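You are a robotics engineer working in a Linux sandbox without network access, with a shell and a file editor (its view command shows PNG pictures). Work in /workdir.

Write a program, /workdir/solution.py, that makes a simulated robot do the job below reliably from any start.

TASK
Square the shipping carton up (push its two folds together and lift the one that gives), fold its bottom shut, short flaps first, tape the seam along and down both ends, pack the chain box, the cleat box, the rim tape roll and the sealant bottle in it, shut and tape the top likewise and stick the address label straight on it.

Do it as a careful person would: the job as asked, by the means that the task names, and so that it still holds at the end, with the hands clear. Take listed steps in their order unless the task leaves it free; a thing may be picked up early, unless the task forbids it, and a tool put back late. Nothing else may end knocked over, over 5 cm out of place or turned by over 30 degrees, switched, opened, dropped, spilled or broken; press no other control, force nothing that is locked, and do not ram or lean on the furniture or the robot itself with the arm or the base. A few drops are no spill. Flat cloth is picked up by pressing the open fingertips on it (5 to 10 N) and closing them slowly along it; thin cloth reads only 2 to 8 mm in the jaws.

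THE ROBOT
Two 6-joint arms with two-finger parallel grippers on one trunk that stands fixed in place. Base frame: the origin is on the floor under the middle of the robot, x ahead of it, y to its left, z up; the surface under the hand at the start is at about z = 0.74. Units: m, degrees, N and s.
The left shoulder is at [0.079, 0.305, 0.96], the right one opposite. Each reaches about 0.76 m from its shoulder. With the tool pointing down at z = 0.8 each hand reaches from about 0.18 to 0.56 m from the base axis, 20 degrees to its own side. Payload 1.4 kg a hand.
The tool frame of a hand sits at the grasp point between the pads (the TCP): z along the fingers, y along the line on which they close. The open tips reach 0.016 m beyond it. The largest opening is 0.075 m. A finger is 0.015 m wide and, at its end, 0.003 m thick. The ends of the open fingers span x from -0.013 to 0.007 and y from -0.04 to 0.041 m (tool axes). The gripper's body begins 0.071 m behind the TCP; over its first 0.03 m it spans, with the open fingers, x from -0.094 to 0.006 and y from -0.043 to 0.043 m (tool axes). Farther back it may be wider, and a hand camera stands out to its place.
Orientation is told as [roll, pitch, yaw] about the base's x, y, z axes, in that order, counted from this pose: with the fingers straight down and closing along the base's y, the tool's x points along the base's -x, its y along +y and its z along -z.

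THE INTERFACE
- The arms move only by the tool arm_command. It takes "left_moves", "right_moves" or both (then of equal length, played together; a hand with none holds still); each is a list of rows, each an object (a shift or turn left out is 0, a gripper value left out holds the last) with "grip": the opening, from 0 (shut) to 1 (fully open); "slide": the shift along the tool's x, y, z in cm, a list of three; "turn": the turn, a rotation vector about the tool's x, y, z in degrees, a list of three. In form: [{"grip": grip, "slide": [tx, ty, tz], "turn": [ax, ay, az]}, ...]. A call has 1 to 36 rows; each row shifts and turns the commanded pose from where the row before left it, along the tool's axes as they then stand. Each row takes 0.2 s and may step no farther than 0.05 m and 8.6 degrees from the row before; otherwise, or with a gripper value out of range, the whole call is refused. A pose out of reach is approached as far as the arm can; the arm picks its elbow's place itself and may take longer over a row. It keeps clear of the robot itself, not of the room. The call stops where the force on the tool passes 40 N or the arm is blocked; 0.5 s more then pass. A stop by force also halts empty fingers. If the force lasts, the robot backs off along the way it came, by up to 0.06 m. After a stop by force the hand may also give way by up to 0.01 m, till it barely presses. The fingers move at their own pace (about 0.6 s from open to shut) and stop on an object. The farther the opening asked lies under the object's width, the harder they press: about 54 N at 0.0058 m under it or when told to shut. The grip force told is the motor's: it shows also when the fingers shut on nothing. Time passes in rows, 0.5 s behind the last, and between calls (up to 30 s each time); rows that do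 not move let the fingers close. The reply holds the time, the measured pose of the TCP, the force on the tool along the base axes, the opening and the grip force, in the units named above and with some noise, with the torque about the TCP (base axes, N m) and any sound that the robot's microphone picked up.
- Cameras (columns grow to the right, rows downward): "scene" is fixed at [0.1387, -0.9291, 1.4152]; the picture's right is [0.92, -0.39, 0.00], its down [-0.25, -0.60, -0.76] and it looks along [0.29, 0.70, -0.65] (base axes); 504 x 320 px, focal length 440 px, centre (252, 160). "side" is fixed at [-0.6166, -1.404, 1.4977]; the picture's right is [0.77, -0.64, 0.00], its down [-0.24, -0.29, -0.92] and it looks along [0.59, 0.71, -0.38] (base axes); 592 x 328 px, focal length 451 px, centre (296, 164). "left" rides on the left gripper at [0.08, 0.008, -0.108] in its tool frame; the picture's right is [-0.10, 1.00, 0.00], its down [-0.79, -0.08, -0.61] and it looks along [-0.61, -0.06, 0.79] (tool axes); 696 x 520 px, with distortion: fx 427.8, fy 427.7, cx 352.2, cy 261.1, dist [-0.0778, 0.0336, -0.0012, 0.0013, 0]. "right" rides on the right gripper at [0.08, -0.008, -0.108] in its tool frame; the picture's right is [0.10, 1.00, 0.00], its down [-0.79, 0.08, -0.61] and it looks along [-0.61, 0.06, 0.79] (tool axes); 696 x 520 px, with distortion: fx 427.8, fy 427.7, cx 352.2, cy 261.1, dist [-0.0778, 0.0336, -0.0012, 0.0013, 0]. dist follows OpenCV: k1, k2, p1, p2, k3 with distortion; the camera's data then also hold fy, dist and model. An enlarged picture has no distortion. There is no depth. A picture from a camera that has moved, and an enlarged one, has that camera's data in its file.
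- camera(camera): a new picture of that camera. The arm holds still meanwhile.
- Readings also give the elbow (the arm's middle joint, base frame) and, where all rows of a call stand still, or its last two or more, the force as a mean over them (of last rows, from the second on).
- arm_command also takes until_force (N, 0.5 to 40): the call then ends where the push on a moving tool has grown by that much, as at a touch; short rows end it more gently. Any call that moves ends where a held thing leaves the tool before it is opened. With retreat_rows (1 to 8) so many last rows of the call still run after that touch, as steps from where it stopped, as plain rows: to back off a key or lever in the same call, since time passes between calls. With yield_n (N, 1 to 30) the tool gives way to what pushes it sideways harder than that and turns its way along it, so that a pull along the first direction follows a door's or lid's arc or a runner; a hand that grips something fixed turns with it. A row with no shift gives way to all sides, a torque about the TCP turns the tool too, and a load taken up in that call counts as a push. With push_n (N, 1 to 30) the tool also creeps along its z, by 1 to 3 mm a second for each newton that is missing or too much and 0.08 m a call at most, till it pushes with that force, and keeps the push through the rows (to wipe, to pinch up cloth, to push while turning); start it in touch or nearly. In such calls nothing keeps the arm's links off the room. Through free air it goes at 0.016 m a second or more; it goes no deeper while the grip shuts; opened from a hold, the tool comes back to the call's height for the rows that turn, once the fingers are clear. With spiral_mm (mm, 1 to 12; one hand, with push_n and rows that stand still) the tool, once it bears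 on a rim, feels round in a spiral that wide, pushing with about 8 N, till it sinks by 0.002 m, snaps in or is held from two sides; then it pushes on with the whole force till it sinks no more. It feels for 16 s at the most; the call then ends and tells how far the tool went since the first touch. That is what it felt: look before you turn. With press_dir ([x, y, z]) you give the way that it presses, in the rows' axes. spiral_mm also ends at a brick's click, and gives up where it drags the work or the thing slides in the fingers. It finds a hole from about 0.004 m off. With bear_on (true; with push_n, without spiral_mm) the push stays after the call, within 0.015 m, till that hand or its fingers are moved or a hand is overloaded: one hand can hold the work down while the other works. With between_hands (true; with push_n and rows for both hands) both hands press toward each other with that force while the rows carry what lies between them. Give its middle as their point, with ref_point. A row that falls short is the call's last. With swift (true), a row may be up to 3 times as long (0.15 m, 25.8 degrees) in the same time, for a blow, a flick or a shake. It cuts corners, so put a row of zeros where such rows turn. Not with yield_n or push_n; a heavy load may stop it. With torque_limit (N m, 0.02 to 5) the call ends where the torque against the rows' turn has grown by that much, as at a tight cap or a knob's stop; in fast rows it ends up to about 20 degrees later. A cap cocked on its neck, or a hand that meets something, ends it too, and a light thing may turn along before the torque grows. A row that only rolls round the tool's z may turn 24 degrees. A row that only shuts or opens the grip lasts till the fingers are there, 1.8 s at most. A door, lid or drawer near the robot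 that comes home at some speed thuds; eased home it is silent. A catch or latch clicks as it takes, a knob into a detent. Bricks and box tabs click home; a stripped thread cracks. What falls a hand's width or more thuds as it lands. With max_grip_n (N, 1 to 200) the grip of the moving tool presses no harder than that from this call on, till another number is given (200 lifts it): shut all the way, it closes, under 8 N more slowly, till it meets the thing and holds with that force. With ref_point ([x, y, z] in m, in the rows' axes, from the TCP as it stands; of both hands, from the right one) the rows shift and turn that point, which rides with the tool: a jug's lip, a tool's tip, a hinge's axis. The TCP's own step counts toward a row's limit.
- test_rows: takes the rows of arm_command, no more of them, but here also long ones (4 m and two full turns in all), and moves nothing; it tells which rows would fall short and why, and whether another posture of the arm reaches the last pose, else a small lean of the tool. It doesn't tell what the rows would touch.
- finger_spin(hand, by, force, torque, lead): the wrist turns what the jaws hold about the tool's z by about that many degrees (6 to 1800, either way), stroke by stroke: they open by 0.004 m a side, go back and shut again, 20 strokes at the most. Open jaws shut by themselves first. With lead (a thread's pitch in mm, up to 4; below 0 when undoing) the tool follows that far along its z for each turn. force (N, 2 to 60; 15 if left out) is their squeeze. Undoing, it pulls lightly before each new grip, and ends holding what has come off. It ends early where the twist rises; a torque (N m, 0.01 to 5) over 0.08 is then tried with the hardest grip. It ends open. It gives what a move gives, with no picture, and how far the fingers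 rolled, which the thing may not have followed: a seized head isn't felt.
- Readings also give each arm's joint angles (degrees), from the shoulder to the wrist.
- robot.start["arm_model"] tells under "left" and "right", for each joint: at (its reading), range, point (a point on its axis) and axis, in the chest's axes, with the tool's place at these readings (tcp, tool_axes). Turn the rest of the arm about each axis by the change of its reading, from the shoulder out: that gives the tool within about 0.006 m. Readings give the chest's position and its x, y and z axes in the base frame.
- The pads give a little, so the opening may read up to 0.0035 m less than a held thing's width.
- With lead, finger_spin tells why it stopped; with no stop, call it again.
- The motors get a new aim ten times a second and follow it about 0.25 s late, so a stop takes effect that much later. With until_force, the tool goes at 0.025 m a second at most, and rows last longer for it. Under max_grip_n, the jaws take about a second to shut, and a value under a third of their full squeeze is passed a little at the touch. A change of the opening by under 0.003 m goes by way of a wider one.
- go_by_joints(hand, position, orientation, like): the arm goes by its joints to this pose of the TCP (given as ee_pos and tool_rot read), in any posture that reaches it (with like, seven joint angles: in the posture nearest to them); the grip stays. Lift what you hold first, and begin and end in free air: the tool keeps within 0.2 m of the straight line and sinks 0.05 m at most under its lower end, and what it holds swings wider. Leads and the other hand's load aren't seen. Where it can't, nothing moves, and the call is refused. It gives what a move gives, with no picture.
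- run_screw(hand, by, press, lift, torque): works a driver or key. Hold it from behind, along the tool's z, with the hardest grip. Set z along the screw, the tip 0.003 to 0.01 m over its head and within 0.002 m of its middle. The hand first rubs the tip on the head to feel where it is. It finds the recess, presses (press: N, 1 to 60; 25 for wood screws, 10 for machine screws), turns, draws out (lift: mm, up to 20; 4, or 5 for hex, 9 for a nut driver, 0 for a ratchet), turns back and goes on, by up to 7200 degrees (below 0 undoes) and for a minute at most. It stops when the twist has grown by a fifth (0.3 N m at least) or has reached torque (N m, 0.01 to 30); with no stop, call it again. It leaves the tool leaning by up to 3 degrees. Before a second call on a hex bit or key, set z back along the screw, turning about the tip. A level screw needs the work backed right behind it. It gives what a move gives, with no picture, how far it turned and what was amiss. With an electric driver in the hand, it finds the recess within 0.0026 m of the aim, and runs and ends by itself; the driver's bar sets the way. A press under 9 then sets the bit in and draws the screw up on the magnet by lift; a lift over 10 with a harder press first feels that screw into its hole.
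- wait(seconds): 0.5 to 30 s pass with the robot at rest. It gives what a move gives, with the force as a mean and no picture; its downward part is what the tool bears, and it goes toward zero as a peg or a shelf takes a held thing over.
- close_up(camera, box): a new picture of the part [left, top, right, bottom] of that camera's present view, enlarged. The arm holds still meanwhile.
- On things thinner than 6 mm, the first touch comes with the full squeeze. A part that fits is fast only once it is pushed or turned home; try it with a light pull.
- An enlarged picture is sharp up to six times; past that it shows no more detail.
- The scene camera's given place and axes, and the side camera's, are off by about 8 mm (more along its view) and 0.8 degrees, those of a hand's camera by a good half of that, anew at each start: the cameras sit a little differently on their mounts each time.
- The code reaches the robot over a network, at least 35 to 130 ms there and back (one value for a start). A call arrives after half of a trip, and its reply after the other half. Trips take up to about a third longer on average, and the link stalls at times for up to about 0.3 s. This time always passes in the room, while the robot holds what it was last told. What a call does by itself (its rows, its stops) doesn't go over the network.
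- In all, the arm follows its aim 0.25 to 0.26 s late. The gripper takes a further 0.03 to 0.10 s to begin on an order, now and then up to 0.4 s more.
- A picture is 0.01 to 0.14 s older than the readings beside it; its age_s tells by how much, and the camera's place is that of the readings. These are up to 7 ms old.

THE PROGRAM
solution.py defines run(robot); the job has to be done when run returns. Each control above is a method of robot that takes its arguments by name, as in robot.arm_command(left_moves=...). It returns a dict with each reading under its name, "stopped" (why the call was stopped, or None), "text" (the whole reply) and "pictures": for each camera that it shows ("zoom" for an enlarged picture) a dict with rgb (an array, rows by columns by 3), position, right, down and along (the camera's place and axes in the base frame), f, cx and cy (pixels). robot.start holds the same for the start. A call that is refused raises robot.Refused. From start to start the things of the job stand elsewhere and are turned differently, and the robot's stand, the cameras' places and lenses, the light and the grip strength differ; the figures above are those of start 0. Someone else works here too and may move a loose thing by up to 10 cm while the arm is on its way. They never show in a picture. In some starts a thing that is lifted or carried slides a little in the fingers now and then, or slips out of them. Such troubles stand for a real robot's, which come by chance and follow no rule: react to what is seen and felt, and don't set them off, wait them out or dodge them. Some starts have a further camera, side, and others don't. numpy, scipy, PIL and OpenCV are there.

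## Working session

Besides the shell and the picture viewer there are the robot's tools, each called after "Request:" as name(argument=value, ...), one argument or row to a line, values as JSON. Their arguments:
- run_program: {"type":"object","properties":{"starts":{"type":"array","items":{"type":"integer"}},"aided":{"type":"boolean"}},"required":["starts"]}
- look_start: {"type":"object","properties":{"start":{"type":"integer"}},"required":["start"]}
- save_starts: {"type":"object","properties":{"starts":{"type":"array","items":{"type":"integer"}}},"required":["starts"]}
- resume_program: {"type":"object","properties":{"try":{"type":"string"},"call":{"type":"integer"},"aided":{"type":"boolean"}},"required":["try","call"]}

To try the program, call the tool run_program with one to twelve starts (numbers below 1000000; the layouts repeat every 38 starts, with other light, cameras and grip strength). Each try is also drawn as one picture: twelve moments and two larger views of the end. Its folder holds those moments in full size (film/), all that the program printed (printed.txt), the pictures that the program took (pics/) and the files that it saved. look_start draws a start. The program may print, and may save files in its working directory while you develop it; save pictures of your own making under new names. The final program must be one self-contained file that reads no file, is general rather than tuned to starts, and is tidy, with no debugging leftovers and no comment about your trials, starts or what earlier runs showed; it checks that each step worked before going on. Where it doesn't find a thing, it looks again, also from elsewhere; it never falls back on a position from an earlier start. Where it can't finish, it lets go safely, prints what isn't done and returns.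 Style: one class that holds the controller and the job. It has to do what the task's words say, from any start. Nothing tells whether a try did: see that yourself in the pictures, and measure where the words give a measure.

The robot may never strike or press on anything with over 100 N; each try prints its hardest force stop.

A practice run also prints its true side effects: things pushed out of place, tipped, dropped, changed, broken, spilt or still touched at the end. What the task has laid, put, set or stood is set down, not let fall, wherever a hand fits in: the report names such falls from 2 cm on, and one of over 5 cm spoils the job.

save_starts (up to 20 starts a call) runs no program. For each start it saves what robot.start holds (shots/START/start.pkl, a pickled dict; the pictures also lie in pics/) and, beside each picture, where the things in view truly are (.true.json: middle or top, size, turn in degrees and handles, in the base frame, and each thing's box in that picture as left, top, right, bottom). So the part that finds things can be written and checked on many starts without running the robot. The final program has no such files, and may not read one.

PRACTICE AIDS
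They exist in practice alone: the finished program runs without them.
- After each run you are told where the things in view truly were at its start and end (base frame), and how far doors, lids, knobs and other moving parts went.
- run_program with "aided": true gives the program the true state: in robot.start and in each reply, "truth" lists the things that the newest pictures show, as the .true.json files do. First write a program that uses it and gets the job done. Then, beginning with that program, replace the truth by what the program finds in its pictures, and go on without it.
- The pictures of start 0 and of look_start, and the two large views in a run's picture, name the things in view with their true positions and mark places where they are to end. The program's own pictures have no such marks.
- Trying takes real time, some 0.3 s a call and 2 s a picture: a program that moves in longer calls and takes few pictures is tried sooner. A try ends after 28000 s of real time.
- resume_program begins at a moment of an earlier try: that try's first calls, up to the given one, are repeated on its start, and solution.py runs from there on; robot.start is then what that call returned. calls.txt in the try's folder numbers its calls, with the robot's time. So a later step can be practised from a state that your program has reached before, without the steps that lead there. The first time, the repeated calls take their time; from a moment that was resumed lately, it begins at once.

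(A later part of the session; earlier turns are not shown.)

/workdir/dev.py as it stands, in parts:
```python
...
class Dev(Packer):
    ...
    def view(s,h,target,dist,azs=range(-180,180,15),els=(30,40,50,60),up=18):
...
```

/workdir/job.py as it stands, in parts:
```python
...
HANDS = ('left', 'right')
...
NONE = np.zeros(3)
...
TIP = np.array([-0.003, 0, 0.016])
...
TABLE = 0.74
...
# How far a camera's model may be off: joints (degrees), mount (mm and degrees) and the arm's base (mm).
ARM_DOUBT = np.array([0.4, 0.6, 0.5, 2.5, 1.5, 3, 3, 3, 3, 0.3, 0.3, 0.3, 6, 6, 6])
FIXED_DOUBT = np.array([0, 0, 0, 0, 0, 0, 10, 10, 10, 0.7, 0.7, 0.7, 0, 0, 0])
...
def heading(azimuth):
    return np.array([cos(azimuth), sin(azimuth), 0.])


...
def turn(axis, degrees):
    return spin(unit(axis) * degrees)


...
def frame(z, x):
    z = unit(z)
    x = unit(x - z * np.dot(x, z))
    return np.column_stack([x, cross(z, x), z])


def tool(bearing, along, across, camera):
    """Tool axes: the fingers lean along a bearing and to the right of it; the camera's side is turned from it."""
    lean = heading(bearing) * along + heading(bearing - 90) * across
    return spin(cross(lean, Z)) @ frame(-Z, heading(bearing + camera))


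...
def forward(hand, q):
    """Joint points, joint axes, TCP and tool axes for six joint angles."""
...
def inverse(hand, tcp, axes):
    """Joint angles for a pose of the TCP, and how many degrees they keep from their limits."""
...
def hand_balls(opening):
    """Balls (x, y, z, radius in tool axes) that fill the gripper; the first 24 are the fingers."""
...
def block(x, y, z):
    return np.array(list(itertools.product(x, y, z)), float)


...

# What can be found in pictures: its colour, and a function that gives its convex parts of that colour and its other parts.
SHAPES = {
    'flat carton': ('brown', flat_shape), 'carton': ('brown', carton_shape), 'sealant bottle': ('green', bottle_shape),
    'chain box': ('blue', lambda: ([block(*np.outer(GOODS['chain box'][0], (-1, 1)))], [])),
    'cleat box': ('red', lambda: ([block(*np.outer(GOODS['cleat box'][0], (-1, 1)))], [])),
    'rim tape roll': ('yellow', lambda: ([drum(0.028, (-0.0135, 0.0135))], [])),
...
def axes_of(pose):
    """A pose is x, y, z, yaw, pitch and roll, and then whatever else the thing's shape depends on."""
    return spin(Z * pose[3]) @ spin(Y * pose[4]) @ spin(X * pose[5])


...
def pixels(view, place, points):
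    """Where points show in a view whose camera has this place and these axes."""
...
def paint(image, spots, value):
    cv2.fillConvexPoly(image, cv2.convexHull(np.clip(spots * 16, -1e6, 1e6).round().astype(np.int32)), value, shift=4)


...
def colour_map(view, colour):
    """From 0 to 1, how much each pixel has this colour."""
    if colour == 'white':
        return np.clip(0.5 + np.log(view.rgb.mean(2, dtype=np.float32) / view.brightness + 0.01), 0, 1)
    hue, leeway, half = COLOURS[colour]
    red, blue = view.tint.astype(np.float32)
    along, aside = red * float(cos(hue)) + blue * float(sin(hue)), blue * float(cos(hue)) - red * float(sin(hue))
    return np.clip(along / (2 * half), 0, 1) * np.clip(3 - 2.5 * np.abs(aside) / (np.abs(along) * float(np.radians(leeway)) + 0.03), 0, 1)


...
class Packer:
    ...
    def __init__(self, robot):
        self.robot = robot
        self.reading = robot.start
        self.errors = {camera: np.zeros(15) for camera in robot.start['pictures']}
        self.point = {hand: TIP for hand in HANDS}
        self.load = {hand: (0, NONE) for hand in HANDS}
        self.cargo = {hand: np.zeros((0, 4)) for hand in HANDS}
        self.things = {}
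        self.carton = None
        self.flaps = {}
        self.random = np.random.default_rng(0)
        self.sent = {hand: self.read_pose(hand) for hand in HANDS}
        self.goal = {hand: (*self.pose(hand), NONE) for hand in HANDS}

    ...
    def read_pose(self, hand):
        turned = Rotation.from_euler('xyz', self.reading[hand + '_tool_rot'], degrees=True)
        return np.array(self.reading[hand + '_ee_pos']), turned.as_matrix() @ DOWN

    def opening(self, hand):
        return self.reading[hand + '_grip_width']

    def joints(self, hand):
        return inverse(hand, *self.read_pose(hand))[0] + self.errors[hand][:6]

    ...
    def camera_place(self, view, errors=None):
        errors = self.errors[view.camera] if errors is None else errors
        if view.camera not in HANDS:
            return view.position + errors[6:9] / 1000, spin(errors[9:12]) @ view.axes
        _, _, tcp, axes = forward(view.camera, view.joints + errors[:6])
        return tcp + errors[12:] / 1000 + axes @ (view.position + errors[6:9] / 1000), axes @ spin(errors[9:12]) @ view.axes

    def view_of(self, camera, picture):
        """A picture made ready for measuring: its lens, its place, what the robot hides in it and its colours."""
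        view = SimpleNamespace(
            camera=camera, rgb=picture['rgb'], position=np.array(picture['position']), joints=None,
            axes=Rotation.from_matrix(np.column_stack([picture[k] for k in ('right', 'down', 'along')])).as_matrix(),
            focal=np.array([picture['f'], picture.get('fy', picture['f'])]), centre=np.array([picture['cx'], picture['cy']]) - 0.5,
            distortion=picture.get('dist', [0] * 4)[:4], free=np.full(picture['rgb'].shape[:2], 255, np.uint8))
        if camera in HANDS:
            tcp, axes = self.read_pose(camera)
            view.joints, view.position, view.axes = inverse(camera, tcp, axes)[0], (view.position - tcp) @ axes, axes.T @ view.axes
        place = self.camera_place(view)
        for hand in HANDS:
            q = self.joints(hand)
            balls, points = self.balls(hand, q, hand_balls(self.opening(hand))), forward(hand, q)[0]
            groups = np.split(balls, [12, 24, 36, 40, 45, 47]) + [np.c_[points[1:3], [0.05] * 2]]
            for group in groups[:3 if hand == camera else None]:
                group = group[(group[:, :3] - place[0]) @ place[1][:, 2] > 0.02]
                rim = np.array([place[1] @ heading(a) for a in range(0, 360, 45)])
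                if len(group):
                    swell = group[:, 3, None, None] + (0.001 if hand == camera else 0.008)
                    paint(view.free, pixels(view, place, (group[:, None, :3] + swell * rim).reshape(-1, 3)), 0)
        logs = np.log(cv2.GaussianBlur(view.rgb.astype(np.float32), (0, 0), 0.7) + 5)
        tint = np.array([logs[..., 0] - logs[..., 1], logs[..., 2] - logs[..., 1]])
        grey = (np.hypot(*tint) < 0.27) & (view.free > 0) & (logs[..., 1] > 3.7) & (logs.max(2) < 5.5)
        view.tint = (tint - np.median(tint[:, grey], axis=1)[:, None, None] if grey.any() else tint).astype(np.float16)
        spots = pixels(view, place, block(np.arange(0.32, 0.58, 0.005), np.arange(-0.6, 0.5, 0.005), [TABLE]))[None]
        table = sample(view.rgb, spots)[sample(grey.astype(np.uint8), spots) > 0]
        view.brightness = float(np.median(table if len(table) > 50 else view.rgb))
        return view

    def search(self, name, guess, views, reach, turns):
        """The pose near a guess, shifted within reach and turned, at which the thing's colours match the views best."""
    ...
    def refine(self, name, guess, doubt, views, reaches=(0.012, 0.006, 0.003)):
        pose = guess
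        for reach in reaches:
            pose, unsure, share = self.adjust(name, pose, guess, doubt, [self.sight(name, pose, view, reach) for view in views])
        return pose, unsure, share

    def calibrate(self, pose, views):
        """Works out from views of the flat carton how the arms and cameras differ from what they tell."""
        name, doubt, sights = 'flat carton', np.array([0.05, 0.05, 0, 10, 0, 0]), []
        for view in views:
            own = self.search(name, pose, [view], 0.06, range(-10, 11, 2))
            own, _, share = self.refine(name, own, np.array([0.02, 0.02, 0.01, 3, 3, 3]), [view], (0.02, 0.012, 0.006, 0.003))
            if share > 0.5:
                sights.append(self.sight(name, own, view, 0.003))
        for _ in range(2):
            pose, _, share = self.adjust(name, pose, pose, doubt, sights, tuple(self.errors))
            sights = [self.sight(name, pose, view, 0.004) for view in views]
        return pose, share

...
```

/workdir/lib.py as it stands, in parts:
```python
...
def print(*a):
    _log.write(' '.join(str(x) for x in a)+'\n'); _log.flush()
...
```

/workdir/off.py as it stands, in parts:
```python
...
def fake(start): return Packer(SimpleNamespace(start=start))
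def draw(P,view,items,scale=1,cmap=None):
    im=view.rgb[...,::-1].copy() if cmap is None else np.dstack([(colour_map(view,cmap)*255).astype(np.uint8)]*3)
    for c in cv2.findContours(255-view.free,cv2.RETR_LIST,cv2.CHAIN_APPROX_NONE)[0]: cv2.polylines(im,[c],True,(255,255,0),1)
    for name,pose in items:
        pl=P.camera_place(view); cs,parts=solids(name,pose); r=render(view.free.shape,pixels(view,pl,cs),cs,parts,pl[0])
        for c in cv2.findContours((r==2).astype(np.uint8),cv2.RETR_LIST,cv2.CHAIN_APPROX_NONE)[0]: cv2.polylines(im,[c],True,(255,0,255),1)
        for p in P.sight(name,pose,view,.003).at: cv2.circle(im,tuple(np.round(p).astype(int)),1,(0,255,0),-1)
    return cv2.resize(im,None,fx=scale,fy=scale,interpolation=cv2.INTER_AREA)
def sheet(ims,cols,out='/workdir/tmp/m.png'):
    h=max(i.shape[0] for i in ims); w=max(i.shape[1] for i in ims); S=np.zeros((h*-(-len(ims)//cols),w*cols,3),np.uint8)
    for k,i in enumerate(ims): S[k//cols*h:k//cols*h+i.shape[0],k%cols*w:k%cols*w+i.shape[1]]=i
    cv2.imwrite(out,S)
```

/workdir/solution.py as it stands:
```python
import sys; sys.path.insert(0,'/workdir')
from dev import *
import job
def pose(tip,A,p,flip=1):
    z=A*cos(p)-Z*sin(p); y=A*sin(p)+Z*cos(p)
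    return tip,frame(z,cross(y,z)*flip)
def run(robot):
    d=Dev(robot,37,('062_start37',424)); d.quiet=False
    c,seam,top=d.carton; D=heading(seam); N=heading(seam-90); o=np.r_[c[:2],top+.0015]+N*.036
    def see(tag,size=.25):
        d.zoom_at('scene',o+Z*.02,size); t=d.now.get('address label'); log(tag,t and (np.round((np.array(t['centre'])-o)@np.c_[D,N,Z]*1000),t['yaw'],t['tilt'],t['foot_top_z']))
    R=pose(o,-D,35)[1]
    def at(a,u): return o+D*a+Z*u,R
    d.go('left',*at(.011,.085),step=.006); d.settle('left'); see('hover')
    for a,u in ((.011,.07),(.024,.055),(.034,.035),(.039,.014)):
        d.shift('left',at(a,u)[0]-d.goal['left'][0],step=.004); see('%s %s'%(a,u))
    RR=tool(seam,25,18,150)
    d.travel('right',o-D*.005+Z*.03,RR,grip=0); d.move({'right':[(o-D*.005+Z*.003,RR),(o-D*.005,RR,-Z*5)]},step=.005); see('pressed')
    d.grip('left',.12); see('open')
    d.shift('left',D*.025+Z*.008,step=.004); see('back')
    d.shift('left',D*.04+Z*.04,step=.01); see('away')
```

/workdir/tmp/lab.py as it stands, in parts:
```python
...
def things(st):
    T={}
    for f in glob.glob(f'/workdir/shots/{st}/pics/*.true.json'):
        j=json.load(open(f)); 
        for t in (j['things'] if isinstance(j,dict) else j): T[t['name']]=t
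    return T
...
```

View /workdir/tmp/m.png

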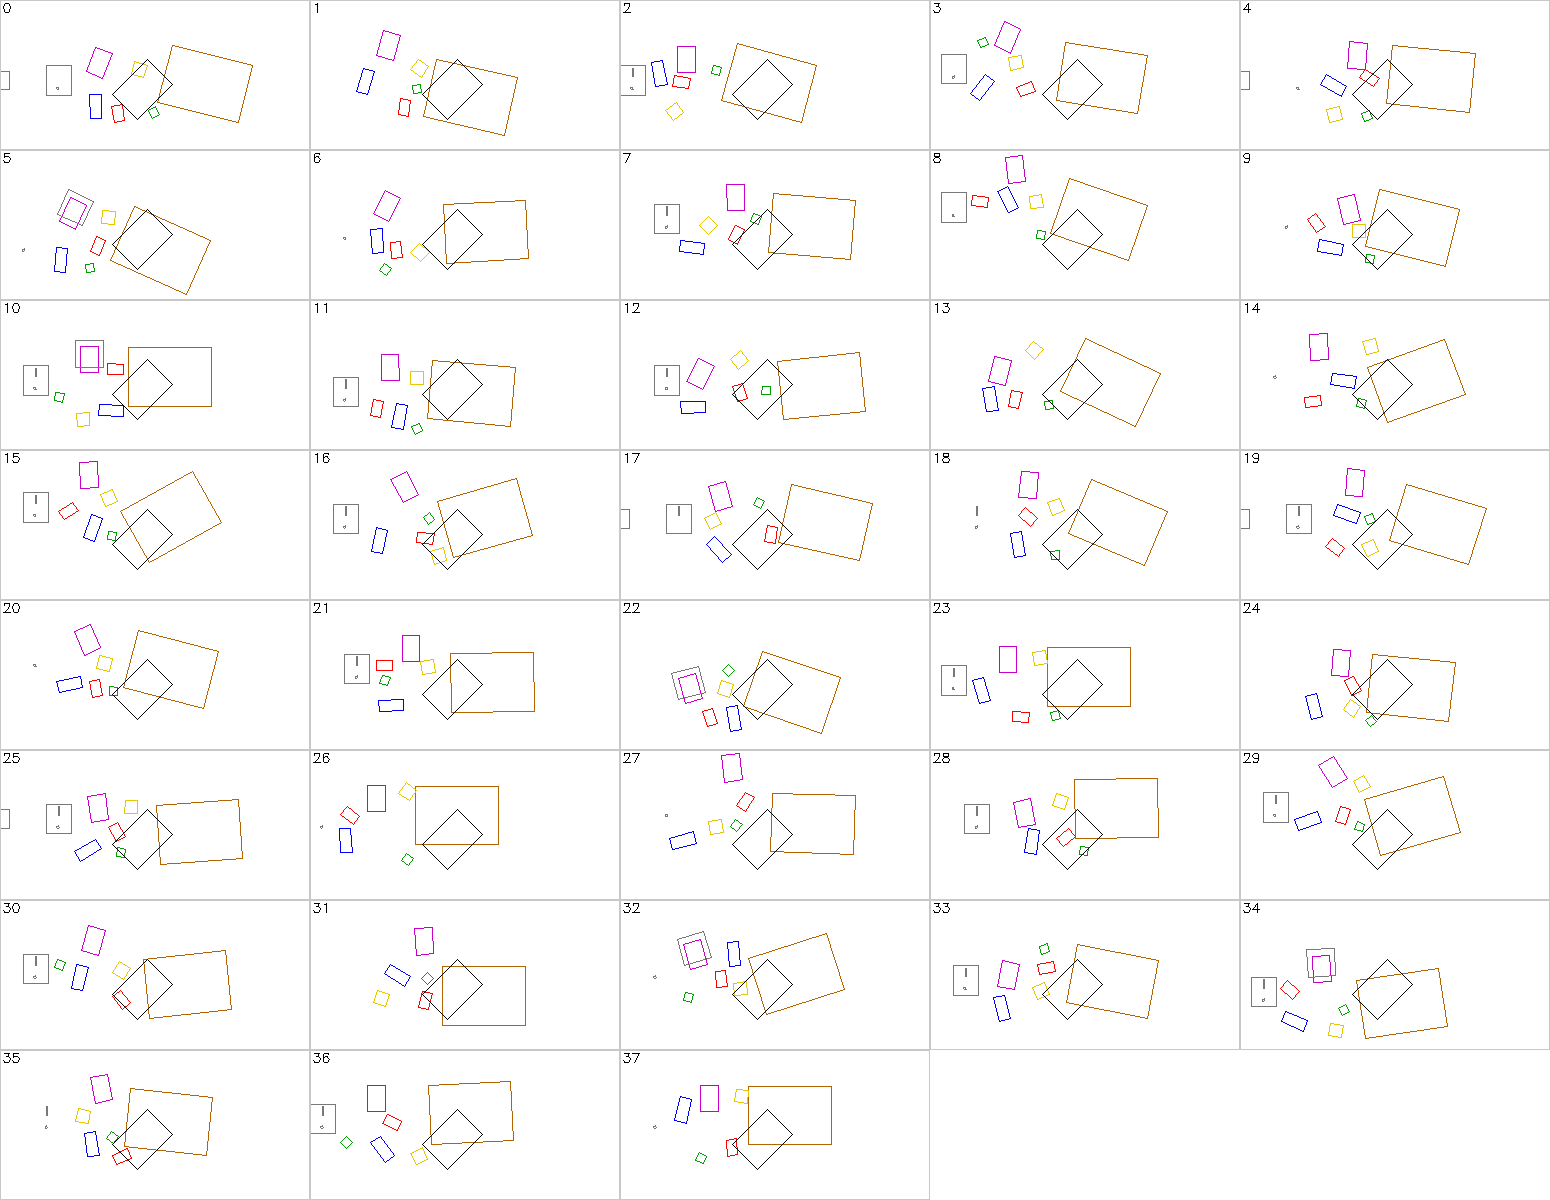

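```bash
cd /workdir; python3 - <<'E'
s=open('job.py').read()
s=s.replace('''# What can be found in pictures''','''def finger_shape(opening):
    blade = [[0.005, 0, 0.016], [0.005, 0.0025, 0.016], [-0.0055, 0, 0.014], [-0.048, 0, -0.035], [0.007, 0.008, -0.02], [0.007, 0, -0.047]]
    wedge = [[0.007, 0, 0.003], [0.006, 0.0305, -0.068], [0.006, 0, -0.068], [-0.06, 0, -0.068]]
    return [(np.array(part) + Y * opening / 2) * [1, side, 1] for part in (blade, wedge) for side in (1, -1)], []


# What can be found in pictures''')
s=s.replace("""'flat carton': ('brown', flat_shape), 'carton': ('brown', carton_shape), 'sealant bottle': ('green', bottle_shape),
""","""'flat carton': ('brown', flat_shape), 'carton': ('brown', carton_shape), 'sealant bottle': ('green', bottle_shape),
    'fingers': ('black', finger_shape), 'card': ('white', lambda: ([block((0, 0.306), (-0.21, 0.21), (-0.003, 0))], [])),
""")
s=s.replace("""    if colour == 'white':
""","""    if colour == 'black':
        return np.clip(1.3 - 1.3 * view.rgb.mean(2, dtype=np.float32) / view.brightness, 0, 1)
    if colour == 'white':
""")
open('job.py','w').write(s)
E
cat > tmp/t5.py <<'E'
from off import *
out={}; ims=[]
for st in range(38):
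    S=pickle.load(open(f'shots/{st}/start.pkl','rb')); P=fake(S); T=things(st); t=time.time()
    V=[P.view_of(k,S['pictures'][k]) for k in S['pictures']]
    c=T['shipping carton']; true=np.r_[c['centre'][:2],TABLE,c['yaw'],0,0]
    g=P.search('flat carton',np.r_[.45,-.2,TABLE,-90,0,0],V,.25,range(-60,61,6))
    pose,share=P.calibrate(g,V)
    card=np.r_[pose[0]+.18,pose[1]-.07,TABLE,0,-60,0]
    F=[v for v in V if v.camera not in HANDS]
    for reach in (.2,.06): card=P.search('card',card,F,reach,[0])
    card,u,sc=P.refine('card',card,np.array([.03,.03,0,3,0,0]),F,(.025,.012,.006,.003))
    gun=P.search('tape gun',np.r_[.45,-.55,TABLE+.029,10,0,0],V,.2,range(-180,180,8)); gun,u,sg=P.refine('tape gun',gun,np.array([.02,.02,0,10,0,0]),V)
    print(st,np.round((g-true)[[0,1,3]],3),np.round((pose-true)[[0,1,3]],3),'%.2f'%share,'card',np.round(card[[0,1,3]],3),'%.2f'%sc,'gun',np.round(gun[[0,1,3]],3),'%.2f %.1fs'%(sg,time.time()-t))
    out[st]=dict(card=card,gun=gun)
    if st in (3,7,12,18,25,36): ims.append(draw(P,F[-1],[('card',card),('tape gun',gun),('flat carton',pose)]))
pickle.dump(out,open('tmp/scene.pkl','wb')); sheet(ims,3)
E
./py tmp/t5.py
```

```text
0 [-0.002 -0.017  2.   ] [-0.009 -0.006 -0.089] 0.95 card [ 0.617 -0.292 -0.816] 0.69 gun [ 0.449 -0.68  11.317] 0.80 1.3s
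1 [0.01  0.003 1.   ] [-0.015 -0.004  0.338] 0.94 card [ 0.593 -0.163 -1.328] 0.86 gun [ 0.448 -0.526 11.409] 0.97 1.4s
2 [ 0.003  0.001 -3.   ] [-0.001 -0.002 -0.581] 0.93 card [ 0.631 -0.141 -0.962] 0.73 gun [ 0.455 -0.477 13.705] 0.84 1.3s
3 [ 0.011  0.006 -3.   ] [-0.011  0.001  0.29 ] 0.96 card [ 0.654 -0.186 -2.881] 0.73 gun [ 0.499 -0.524 12.757] 0.80 1.4s
4 [0.018 0.011 0.   ] [-0.014 -0.011 -0.782] 0.98 card [ 0.614 -0.336 -0.629] 0.76 gun [ 0.441 -0.686  9.007] 0.75 1.4s
5 [0.011 0.009 0.   ] [-0.002  0.002 -0.36 ] 0.92 card [ 0.561 -0.192 -2.017] 0.60 gun [ 0.402 -0.516  5.059] 0.71 1.0s
6 [-0.002  0.001  3.   ] [-0.011 -0.006  0.175] 0.96 card [ 0.605 -0.215 -0.833] 0.83 gun [ 0.455 -0.579 12.467] 0.74 1.1s
7 [-0.     0.003 -1.   ] [-0.012 -0.006 -0.184] 0.95 card [ 0.663 -0.296 -1.768] 0.77 gun [ 0.497 -0.63   9.769] 0.72 0.9s
8 [0.007 0.008 1.   ] [-0.006 -0.002 -0.411] 0.93 card [ 0.712 -0.187  0.676] 0.72 gun [ 0.549 -0.526 10.251] 0.64 1.0s
9 [ 0.004  0.011 -4.   ] [ 0.004  0.001 -0.779] 0.92 card [ 0.639 -0.28  -5.504] 0.58 gun [ 0.512 -0.623  9.003] 0.59 0.9s
10 [-0.004 -0.001  0.   ] [-0.005 -0.008 -0.889] 0.93 card [ 0.623 -0.248 -1.19 ] 0.71 gun [ 0.451 -0.586 12.368] 0.71 0.9s
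11 [-0.008 -0.005 -1.   ] [-0.008 -0.003 -0.78 ] 0.97 card [ 0.563 -0.192  0.129] 0.78 gun [ 0.402 -0.578 11.948] 0.93 1.0s
12 [-0.001  0.01   0.   ] [-0.017  0.002  0.474] 0.95 card [ 0.604 -0.438 -1.224] 0.29 gun [ 0.446 -0.62  12.398] 0.89 1.1s
13 [-0.001 -0.008  1.   ] [-0.006 -0.002 -0.335] 0.79 card [ 0.625 -0.299 -1.16 ] 0.66 gun [ 0.456 -0.587 30.027] 0.75 1.3s
14 [ 0.017 -0.005 -2.   ] [-0.003 -0.008 -0.183] 0.96 card [ 0.677 -0.183  1.834] 0.82 gun [ 0.505 -0.581 11.435] 0.65 1.2s
15 [-0.034 -0.022  1.   ] [-0.003 -0.012 -0.67 ] 0.95 card [ 0.71  -0.233 -2.598] 0.67 gun [ 0.553 -0.582 10.826] 0.89 1.2s
16 [ 0.001  0.    -4.   ] [ 0.001 -0.002 -1.024] 0.94 card [ 0.67  -0.242 -0.311] 0.83 gun [  0.57   -0.585 123.223] 0.81 1.3s
17 [0.007 0.007 1.   ] [ 0.001  0.002 -0.809] 0.96 card [ 0.757 -0.406  0.133] 0.15 gun [ 0.509 -0.673 10.591] 0.95 1.3s
18 [ 0.004 -0.007 -1.   ] [-0.007 -0.006 -1.052] 0.97 card [ 0.674 -0.295 -0.789] 0.71 gun [ 0.497 -0.63  10.139] 0.92 1.3s
19 [ 0.008 -0.002 -1.   ] [-0.003  0.004 -0.177] 0.95 card [ 0.503 -0.47   0.775] 0.13 gun [ 0.504 -0.672 15.134] 0.95 1.3s
20 [0.001 0.006 3.   ] [-0.008 -0.    -0.598] 0.94 card [ 0.712 -0.232 -4.67 ] 0.76 gun [ 0.548 -0.575 14.011] 0.88 1.2s
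21 [-0.001  0.018 -1.   ] [ 0.    -0.01  -1.016] 0.98 card [ 0.682 -0.297 -0.57 ] 0.75 gun [ 0.508 -0.632 12.851] 0.90 1.2s
22 [0.016 0.012 1.   ] [-0.015  0.001 -0.17 ] 0.95 card [ 0.559 -0.241  0.227] 0.68 gun [ 0.392 -0.572 10.668] 1.00 1.4s
23 [0.008 0.017 0.   ] [-0.009 -0.011 -0.997] 0.93 card [0.839 0.039 1.098] 0.12 gun [ 0.445 -0.534 11.749] 0.76 1.5s
24 [0.001 0.002 0.   ] [-0.008 -0.004  0.002] 0.78 card [ 0.618 -0.289 -0.171] 0.71 gun [  0.364  -0.603 108.653] 0.58 1.5s
25 [0.001 0.001 2.   ] [-0.006 -0.005 -0.728] 0.99 card [ 0.659 -0.334 -1.844] 0.68 gun [ 0.505 -0.68  11.499] 0.79 1.3s
26 [0.003 0.012 0.   ] [-0.013  0.002  0.054] 0.93 card [ 0.668 -0.134 -0.467] 0.74 gun [ 0.501 -0.473 12.558] 0.75 1.2s
27 [ 0.003  0.018 -4.   ] [-0.018  0.    -0.166] 0.95 card [ 0.702 -0.28  -1.627] 0.81 gun [ 0.538 -0.629 11.612] 0.85 1.2s
28 [ 0.007 -0.009 -1.   ] [ 0.003  0.004 -1.041] 0.77 card [ 0.68  -0.232 -1.129] 0.70 gun [ 0.511 -0.622  9.311] 0.81 1.2s
29 [ 0.003 -0.     2.   ] [ 0.007 -0.009 -0.03 ] 0.93 card [ 0.74  -0.236  0.162] 0.80 gun [ 0.568 -0.58  11.276] 0.86 1.4s
30 [ 0.002 -0.004  0.   ] [-0.009 -0.007 -0.884] 0.93 card [ 0.63  -0.251  2.439] 0.66 gun [ 0.499 -0.581 12.303] 0.86 1.6s
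31 [0.    0.003 0.   ] [-0.    -0.006  0.099] 0.92 card [ 0.612 -0.311  0.423] 0.72 gun [ 0.456 -0.63   9.91 ] 0.85 1.4s
32 [-0.005  0.007  0.   ] [ 0.004 -0.007 -1.165] 0.95 card [ 0.687 -0.243 -0.706] 0.72 gun [ 0.51  -0.58   9.958] 0.91 1.2s
33 [ 0.001 -0.015 -1.   ] [-0.003 -0.014 -1.093] 0.95 card [ 0.618 -0.267 -1.887] 0.59 gun [ 0.455 -0.588 12.015] 0.80 1.1s
34 [ 0.008 -0.002 -2.   ] [-0.002 -0.002 -0.067] 0.96 card [ 0.566 -0.172 -1.827] 0.65 gun [ 0.417 -0.539 38.193] 0.80 1.2s
35 [0.    0.004 0.   ] [-0.003 -0.002 -0.285] 0.89 card [ 0.663 -0.286  0.803] 0.77 gun [ 0.503 -0.626 12.595] 0.81 1.4s
36 [ 0.007 -0.018 -3.   ] [ 0.    -0.007 -1.166] 0.93 card [ 0.682 -0.145 -0.623] 0.66 gun [ 0.506 -0.481 10.923] 0.88 1.5s
37 [ 0.003 -0.001  0.   ] [-0.011 -0.007 -0.466] 0.89 card [ 0.668 -0.245 -1.088] 0.72 gun [ 0.499 -0.582 12.208] 0.82 1.5s
```

```bash
cd /workdir; python3 - <<'E'
s=open('job.py').read()
s=s.replace("""ARM_DOUBT = np.array([0.4, 0.6, 0.5, 2.5, 1.5, 3, 3, 3, 3, 0.3, 0.3, 0.3, 6, 6, 6])""","""ARM_DOUBT = np.array([0.4, 0.6, 0.5, 2.5, 1.5, 3, 0.8, 0.5, 1.5, 0.3, 0.3, 0.3, 6, 6, 6])""")
s=s.replace("""        self.point = {hand: TIP""","""        self.mount = dict.fromkeys(HANDS, NONE)
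        self.point = {hand: TIP""")
s=s.replace("""        if view.camera not in HANDS:
            return view.position + errors[6:9]""","""        if view.joints is None:
            return view.position + errors[6:9]""")
old=s[s.index("        if camera in HANDS:\n            tcp, axes = self.read_pose(camera)"):s.index("        logs = np.log(cv2.Gauss")]
new='''        if camera in HANDS:
            tcp, axes = self.read_pose(camera)
            view.position, view.axes = (view.position - tcp) @ axes + self.mount[camera], axes.T @ view.axes
            for part in finger_shape(self.opening(camera))[0]:
                paint(view.free, pixels(view, (view.position, view.axes), part), 0)
            view.joints, view.free = inverse(camera, tcp, axes)[0], cv2.erode(view.free, np.ones((9, 9)))
            view.free[round(len(view.free) * 0.77):] = 0
        place = self.camera_place(view)
        rim = np.array([place[1] @ heading(a) for a in range(0, 360, 45)])
        for hand in set(HANDS) - {camera}:
            q = self.joints(hand)
            balls = self.balls(hand, q, hand_balls(self.opening(hand)))
            for group in *np.split(balls, [12, 24, 36, 40, 45, 47]), np.c_[forward(hand, q)[0][1:3], [0.05] * 2]:
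                group = group[(group[:, :3] - place[0]) @ place[1][:, 2] > 0.02]
                if len(group):
                    paint(view.free, pixels(view, place, (group[:, None, :3] + (group[:, 3, None, None] + 0.008) * rim).reshape(-1, 3)), 0)
'''
s=s.replace(old,new)
s=s.replace('''    def calibrate(self, pose, views):''','''    def find_fingers(self, hand, picture):
        """Works out from where its own fingers show how a hand's camera sits on its mount."""
        view = self.view_of(hand, picture)
        view.joints, view.free[:round(len(view.free) * 0.74)] = None, 255
        pose, _, share = self.refine('fingers', np.r_[np.zeros(6), self.opening(hand)], np.r_[[0.005] * 3, np.zeros(4)], [view],
                                     (0.015, 0.012, 0.006, 0.003, 0.002, 0.001))
        self.mount[hand] = self.mount[hand] - pose[:3]
        return share

    def calibrate(self, pose, views):''')
open('job.py','w').write(s)
E
cat > tmp/t6.py <<'E'
from off import *
sh=[];mm=[]
for st in range(38):
    S=pickle.load(open(f'shots/{st}/start.pkl','rb')); P=fake(S)
    sh.append([P.find_fingers(h,S['pictures'][h]) for h in HANDS]); mm.append([P.mount[h] for h in HANDS])
print(np.sort(np.ravel(sh))[:8],np.median(sh),np.mean(mm,(0,1)),np.std(mm,(0,1)))
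rng=np.random.default_rng(0)
W={'left':[((.34,-.07,.95),tool(135,-44,0,0)),((.5,-.05,.745),frame([.4,-.6,-.7],-X)),((.4,.2,.76),tool(0,0,0,180)),((.55,.1,.82),frame([.57,0,.82],Y)@turn(X,0)) ],
   'right':[((.48,-.22,.95),tool(135,20,20,136)),((.5,-.42,.745),frame([.25,.55,-.78],-X)),((.33,.06,.76),tool(325,15,0,0)),((.4,-.15,.79),tool(122,15,0,0))]}
W['left'].pop()
for st in (37,23,10):
    c,am,out=pickle.load(open(f'runs/011_start{st}/cal.pkl','rb')); S=pickle.load(open(f'shots/{st}/start.pkl','rb')); P=fake(S)
    for h in HANDS: P.find_fingers(h,S['pictures'][h])
    print(P.mount)
    fixed=[P.view_of(k,S['pictures'][k]) for k in S['pictures']]
    V=[]
    for h,r,pic in out: P.reading=r; V.append(P.view_of(h,pic))
    true=np.r_[c['centre'][:2],TABLE,c['yaw'],0,0]
    def tips(pose): return np.array([(P.place(h,q+P.errors[h][:6])[0]-pose[:3])@axes_of(pose) for h,q in Q])
    Q=[(h,inverse(h,np.array(p),R)[0]) for h in HANDS for p,R in W[h]]
    pose,share=P.calibrate(true,V+fixed); print(st,(pose-true)[[0,1,3]],share); ref=tips(pose)
    for k in HANDS: print(k,np.round(P.errors[k],1))
    pickle.dump((dict(P.errors),P.mount,pose),open(f'tmp/full{st}.pkl','wb'))
    for n in (2,3,5,8):
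        E=[]
        for _ in range(4):
            P.errors={k:np.zeros(15) for k in P.errors}
            sub=[V[i] for h in HANDS for i in rng.choice([k for k,v in enumerate(V) if v.camera==h],n,replace=False)]
            pose,share=P.calibrate(true,sub+fixed); E.append(tips(pose)-ref)
        print(n,np.round(np.sqrt(np.mean(np.square(E),0))*1000,1).tolist())
E
./py tmp/t6.py
```

```text
[0.8288 0.8298 0.8346 0.8444 0.8493 0.8542 0.855  0.8593] 0.9163752913752914 [-0.0007 -0.      0.0003] [0.0034 0.0026 0.0043]
{'left': array([-0.007 ,  0.001 ,  0.0033]), 'right': array([ 0.0024, -0.0025,  0.0007])}
37 [-0.014  -0.0023 -0.0365] 0.8212665577935039
left [ 0.5  1.  -0.4  2.8  1.4 -3.5 -0.1 -0.6  1.2 -0.  -0.1  0.5  1.7 -1.3 -0.6]
right [ 0.2  0.3 -0.2  2.8  1.2 -0.1  0.2  0.1 -1.2 -0.1  0.1 -0.1 -1.4  0.1 -3.1]
2 [[1.8, 2.5, 2.4], [1.8, 2.8, 2.1], [3.2, 3.5, 3.3], [0.8, 1.6, 1.7], [0.6, 1.5, 1.4], [2.7, 2.7, 2.0], [1.1, 0.7, 1.9]]
3 [[1.6, 1.3, 1.7], [1.3, 1.8, 1.8], [1.6, 2.0, 2.6], [0.5, 0.9, 1.1], [0.8, 1.3, 1.3], [1.4, 3.4, 1.3], [0.7, 1.4, 1.4]]
5 [[1.5, 2.0, 2.5], [1.7, 3.0, 1.8], [2.1, 3.8, 1.9], [0.9, 0.9, 1.2], [1.2, 1.7, 1.2], [1.4, 1.3, 1.3], [0.8, 1.2, 1.2]]
8 [[0.4, 0.4, 1.5], [0.6, 0.6, 1.2], [0.7, 1.6, 1.4], [0.6, 0.7, 1.7], [0.8, 1.0, 2.0], [0.9, 1.4, 1.8], [0.5, 0.5, 1.7]]
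{'left': array([ 0.0002, -0.0007, -0.0006]), 'right': array([-0.0027,  0.001 , -0.0016])}
23 [-0.0038 -0.006  -0.3389] 0.8289599693545298
left [ 0.2  0.9 -0.1 -1.6 -0.4  5.1  0.3 -0.5 -0.6  0.1 -0.3  0.3 -5.8  2.3  1.7]
right [-0.3  0.4  0.5  0.8 -0.5 -2.6  0.6 -0.4 -1.1 -0.1 -0.4  0.2  3.8 -3.6  1.8]
2 [[1.4, 0.8, 1.9], [3.0, 1.6, 1.6], [2.9, 1.6, 1.9], [0.9, 2.0, 1.3], [1.1, 2.5, 2.2], [3.3, 3.3, 0.7], [1.2, 1.0, 2.1]]
3 [[3.7, 2.2, 1.0], [5.2, 1.9, 1.0], [4.0, 2.0, 1.4], [0.6, 1.1, 1.4], [0.5, 1.0, 1.9], [2.0, 2.8, 1.4], [0.9, 1.4, 1.9]]
5 [[1.0, 0.9, 1.0], [1.6, 0.9, 0.9], [1.2, 1.5, 1.6], [0.9, 0.4, 1.5], [1.0, 0.8, 1.7], [1.7, 1.2, 1.3], [1.1, 1.0, 1.7]]
8 [[0.7, 0.5, 1.2], [0.6, 0.4, 1.6], [0.7, 0.6, 1.4], [0.6, 0.7, 0.9], [0.6, 1.6, 1.1], [1.3, 1.4, 1.0], [0.7, 1.8, 1.2]]
{'left': array([-0.0012, -0.0002,  0.0027]), 'right': array([-0.0054, -0.    , -0.0057])}
10 [-0.0017 -0.0046 -0.4457] 0.8233068482784714
left [ 0.1  0.8  0.4 -1.9 -1.2  2.9  1.  -0.4 -0.9 -0.4 -0.4  0.3 -0.7  3.1  3.2]
right [-0.3  0.8  0.1 -0.2 -0.  -0.  -0.6  0.1 -0.4 -0.2 -0.6 -0.1 -1.7 -3.1  3.6]
2 [[0.5, 1.0, 1.8], [2.4, 3.3, 1.7], [1.2, 2.5, 2.0], [2.3, 1.0, 1.9], [2.6, 1.7, 2.0], [3.0, 2.5, 1.8], [2.4, 1.4, 1.9]]
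3 [[1.5, 0.9, 3.0], [0.1, 1.9, 3.2], [0.6, 1.5, 2.7], [1.0, 1.1, 1.1], [1.4, 1.4, 1.0], [0.8, 3.7, 1.4], [0.7, 1.4, 0.9]]
5 [[0.5, 0.6, 1.3], [0.8, 1.1, 2.2], [0.7, 1.6, 1.4], [0.6, 0.7, 1.1], [0.7, 1.8, 1.3], [0.9, 2.8, 1.5], [0.6, 1.6, 1.2]]
8 [[0.9, 0.4, 1.0], [0.9, 0.7, 1.2], [0.6, 1.5, 1.0], [0.7, 0.7, 1.2], [0.7, 1.9, 1.1], [0.8, 1.2, 1.3], [0.7, 1.4, 1.3]]
```

```bash
cd /workdir; grep -n "def T" -A4 lib2.py lib.py | head -20; cat runs/015_start37/log.txt | cut -c1-220 | head -40; python3 - <<'E'
import json,glob
f=sorted(glob.glob('/workdir/runs/063_start37/pics/*zoom*.json'))[0]; print(open(f).read()[:600])
from PIL import Image; print(Image.open(f.replace('.true','').replace('.json','.png')).size)
E
cat runs/061_start37/solution.py | head -40
```

```text
lib2.py:77:def T(tip,R,F=(0,0,0)): return (tcp(tip,R),R,F)
lib2.py-78-def which(robot):
lib2.py-79-    c=[t for t in robot.start['truth'] if t['name']=='shipping carton'][0]['centre']
lib2.py-80-    return {(0.465,-0.165):10,(0.465,-0.115):23,(0.515,-0.165):37}[tuple(c[:2])]
lib2.py-81-def true_cam(d,h,pic):
[1 1s] mv | l [0.317 0.135 0.959] e[0 0 0] a0 F[0 0 0] w0 | r [ 0.342 -0.212  0.961] e[0 0 0] a0 F[0 0 0] w0
[2 2s] joints | l [ 0.517 -0.051  0.795] e[ 2 -2  5] a1 F[ 0  0 -1] w0
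[3 4s] joints | r [ 0.513 -0.442  0.786] e[-2 -6 -4] a1 F[0 1 0] w0
[4 5s] mv | l [ 0.515 -0.05   0.762] e[ 0 -1  2] a0 F[0 0 0] w0 | r [ 0.515 -0.438  0.762] e[ 0 -2  2] a0 F[ 0  1 -1] w0
[5 6s] mv | l [ 0.509 -0.044  0.739] e[-6  5 -3] a2 F[ 2 -3 -5] w0 | r [ 0.515 -0.437  0.751] e[ 0 -1  1] a0 F[0 0 0] w0
[6 8s] mv | l [ 0.509 -0.051  0.74 ] e[-9  3 -2] a2 F[ 3 -9 -8] w0 | r [ 0.512 -0.409  0.75 ] e[ 0 12  1] a2 F[-1  4  0] w0
     lB=0.0 rB=-0.0 fB=0.0 bB=0.0 rT=-0.0 lT=0.0 lW=2.0 rW=2.0 bW=178.0 ([0.516, -0.156, 0.742], -90.0, 0)
[7 10s] mv | l [ 0.507 -0.055  0.741] e[-14  -1  -1] a3 F[  3 -15  -7] w0 | r [ 0.516 -0.409  0.75 ] e[ 7 12  0] a3 F[-4  9  2] w0
     lB=0.0 rB=-0.0 fB=0.0 bB=0.0 rT=-0.0 lT=0.0 lW=2.0 rW=2.0 bW=178.0 ([0.516, -0.157, 0.742], -89.0, 0)
[8 11s] mv | l [ 0.505 -0.062  0.742] e[-20  -8   0] a4 F[  3 -22  -6] w0 | r [ 0.52 -0.41  0.75] e[15 11  0] a4 F[-7 17  4] w0
     lB=0.0 rB=-0.0 bB=0.0 fB=0.0 rT=-0.0 lT=0.0 lW=2.0 rW=2.0 bW=178.0 ([0.517, -0.161, 0.742], -88.0, 0)
[9 12s] 8 | l [ 0.505 -0.063  0.742] e[-20  -9   0] a4 F[  3 -22  -6] w0 | r [ 0.519 -0.41   0.758] e[14 12 -7] a4 F[-8 16  4] w0
     lB=0.0 rB=-0.0 bB=0.0 fB=0.0 lT=0.0 rT=-0.0 lW=5.2 rW=5.2 bW=174.8 ([0.516, -0.162, 0.742], -89.0, 0)
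[10 14s] 16 | l [ 0.505 -0.064  0.742] e[-20 -10   0] a4 F[  3 -21  -6] w0 | r [ 0.52  -0.407  0.782] e[15 10 -4] a4 F[-7 16  2] w0
     lB=0.0 rB=-0.0 bB=0.0 fB=0.0 lT=0.0 rT=-0.0 lW=14.4 rW=14.4 bW=165.6 ([0.516, -0.163, 0.742], -88.0, 0)
[11 15s] 25 | l [ 0.506 -0.064  0.742] e[-18 -10   0] a4 F[  3 -18  -6] w0 | r [ 0.52  -0.4    0.806] e[13  9 -2] a4 F[-6 14  0] w0
     lB=0.0 rB=-0.0 bB=0.0 fB=0.0 lT=0.0 rT=-0.0 lW=24.6 rW=24.6 bW=155.4 ([0.516, -0.164, 0.742], -88.0, 0)
[12 16s] 40 | l [ 0.508 -0.062  0.741] e[-13  -8  -1] a3 F[  2 -11  -6] w0 | r [ 0.519 -0.376  0.846] e[10 12  5] a4 F[-3  9 -3] w0
     lB=0.0 rB=-0.0 bB=0.0 fB=0.0 lT=0.0 rT=-0.0 lW=43.5 rW=43.5 bW=136.5 ([0.516, -0.165, 0.742], -89.0, 0)
[13 18s] 60 | l [ 0.508 -0.061  0.74 ] e[-11  -7  -2] a3 F[ 2 -8 -5] w0 | r [ 0.518 -0.329  0.881] e[ 8 19  7] a5 F[-3  4 -4] w0
     lB=0.0 rB=-0.0 bB=0.0 fB=0.0 lT=0.0 rT=-0.0 lW=67.2 rW=67.2 bW=112.8 ([0.516, -0.165, 0.742], -89.0, 0)
[14 20s] 80 | l [ 0.509 -0.06   0.74 ] e[-9 -6 -2] a2 F[ 1 -5 -5] w0 | r [ 0.516 -0.282  0.894] e[ 4 17  2] a4 F[-2  2 -2] w0
     lB=0.0 rB=-0.0 bB=0.0 fB=0.4 lT=0.0 rT=-0.0 lW=86.2 rW=86.2 bW=93.8 ([0.516, -0.166, 0.743], -89.0, 1)
[15 22s] 100 | l [ 0.509 -0.059  0.74 ] e[-8 -5 -2] a2 F[ 1 -3 -6] w0 | r [ 0.514 -0.234  0.891] e[ 2 13 -1] a3 F[-2  1 -2] w0
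     lB=0.0 rB=-0.0 bB=0.0 fB=0.6 lT=0.0 rT=-0.0 lW=105.0 rW=105.0 bW=75.0 ([0.515, -0.166, 0.744], -89.0, 1)
[16 24s] 90 | l [ 0.512 -0.056  0.739] e[-3 -2 -3] a1 F[ 0  0 -6] w0 | r [ 0.515 -0.279  0.898] e[ 0 -2  1] a1 F[0 1 0] w0
     lB=0.0 rB=-0.0 bB=0.0 fB=0.6 lT=0.0 rT=-0.0 lW=86.9 rW=86.9 bW=93.1 ([0.513, -0.166, 0.744], -90.0, 1)
[17 25s] 80 | l [ 0.511 -0.056  0.739] e[-4 -2 -3] a1 F[ 0  1 -6] w0 | r [ 0.515 -0.304  0.896] e[ 0 -1  1] a1 F[0 0 0] w0
     bB=0.0 lB=0.0 rB=-0.0 fB=0.6 bT=0.0 lT=0.0 bW=130.1 lW=49.9 rW=49.9 ([0.513, -0.166, 0.742], -90.0, 0)
[18 26s] 70 | l [ 0.511 -0.056  0.739] e[-4 -2 -3] a1 F[ 0  1 -6] w0 | r [ 0.515 -0.329  0.889] e[0 0 1] a0 F[0 0 0] w0
     lB=0.0 bB=0.0 rB=-0.0 fB=0.6 lT=0.0 bT=0.0 lW=44.1 bW=135.9 rW=44.1 ([0.513, -0.166, 0.742], -90.0, 0)
[19 28s] 60 | l [ 0.511 -0.056  0.739] e[-4 -2 -3] a1 F[ 0  1 -6] w0 | r [ 0.515 -0.352  0.877] e[0 0 1] a1 F[0 0 0] w0
     lB=0.0 bB=0.0 rB=-0.0 lT=0.0 bT=0.0 rT=-0.0 lW=44.1 bW=135.9 rW=44.1 ([0.513, -0.166, 0.742], -90.0, 0)
[20 29s] 50 | l [ 0.511 -0.056  0.739] e[-4 -2 -3] a1 F[ 0  1 -6] w0 | r [ 0.516 -0.374  0.862] e[1 0 1] a0 F[0 0 0] w0
     lB=0.0 rB=-0.0 bB=0.0 fB=0.6 lT=0.0 rT=-0.0 lW=44.1 rW=44.1 bW=135.9 ([0.513, -0.166, 0.742], -90.0, 0)
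[21 40s] by | r [ 0.516 -0.374  0.862] e[1 0 1] a0 F[0 0 0] w0
     lB=0.0 rB=-0.0 bB=0.0 fB=0.6 lT=0.0 rT=-0.0 lW=44.1 rW=44.1 bW=135.9 ([0.513, -0.166, 0.742], -90.0, 0)
{"position": [0.2723, -0.6926, 1.5182], "right": [0.9295, -0.3689, 0.0], "down": [-0.2894, -0.7292, -0.6201], "along": [0.2287, 0.5763, -0.7845], "f": 1411.2, "cx": 356.3, "cy": 283.6, "age_s": 0.022}
(504, 320)
import sys; sys.path.insert(0,'/workdir')
from dev import *
import job
def run(robot):
    d=Dev(robot,37,('057_start37',289)); d.quiet=True; d.watch=''; d.angles=Dev.nothing
    rest={'right':(np.array([.05,-.58,.98]),tool(-90,0,0,180)),'left':(np.array([.3,.36,.98]),tool(0,0,0,180))}
    name='sealant bottle'
    d.travel('right',*rest['right'])
    d.set_aside('left',name,HANDOVER,325); d.travel('left',*rest['left']); d.where(name)
    d.call('camera',camera='scene'); d.things[name]=(np.array(d.truth[name]['centre']),turn(Z,d.truth[name]['yaw']),GOODS[name][0])
    d.pack(name); d.where(name); d.true_carton()
    d.shut(); d.true_carton()
    d.take_gun(np.array([.509,-.576,.769]),10); d.hold_down()
    d.travel('right',*d.gun_at(-.145,-.05,15)[:2]); d.call('camera',camera='scene'); d.gun()
    del d.angles; d.watch='T'; d.quiet=False
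    p,R=d.pose('right'); d.work_with('right',d.point['right']+R.T@(d.true_roller()-p))
    d.tape(); d.angles(); d.quiet=True
    d.travel('left',*rest['left'])
    d.put_gun_back(np.array([.509,-.576,.769]),10); d.travel('right',*rest['right'])
    c=d.carton[0]; D=heading(d.carton[1])
    d.zoom_at('scene',c+Z*.08,.3); d.angles()
    d.zoom_at('scene',np.array([.76,-.24,.87]),.3)
    d.view('left',c+D*.105+Z*.08,.25,range(-90,0,10),(45,55,65))
    d.view('left',np.array([.57,.11,.815]),.2,range(-60,0,10),(45,55,65))
    d.view('left',np.array([.55,.11,.815]),.2,range(-90,-50,10),(65,75,80))
```

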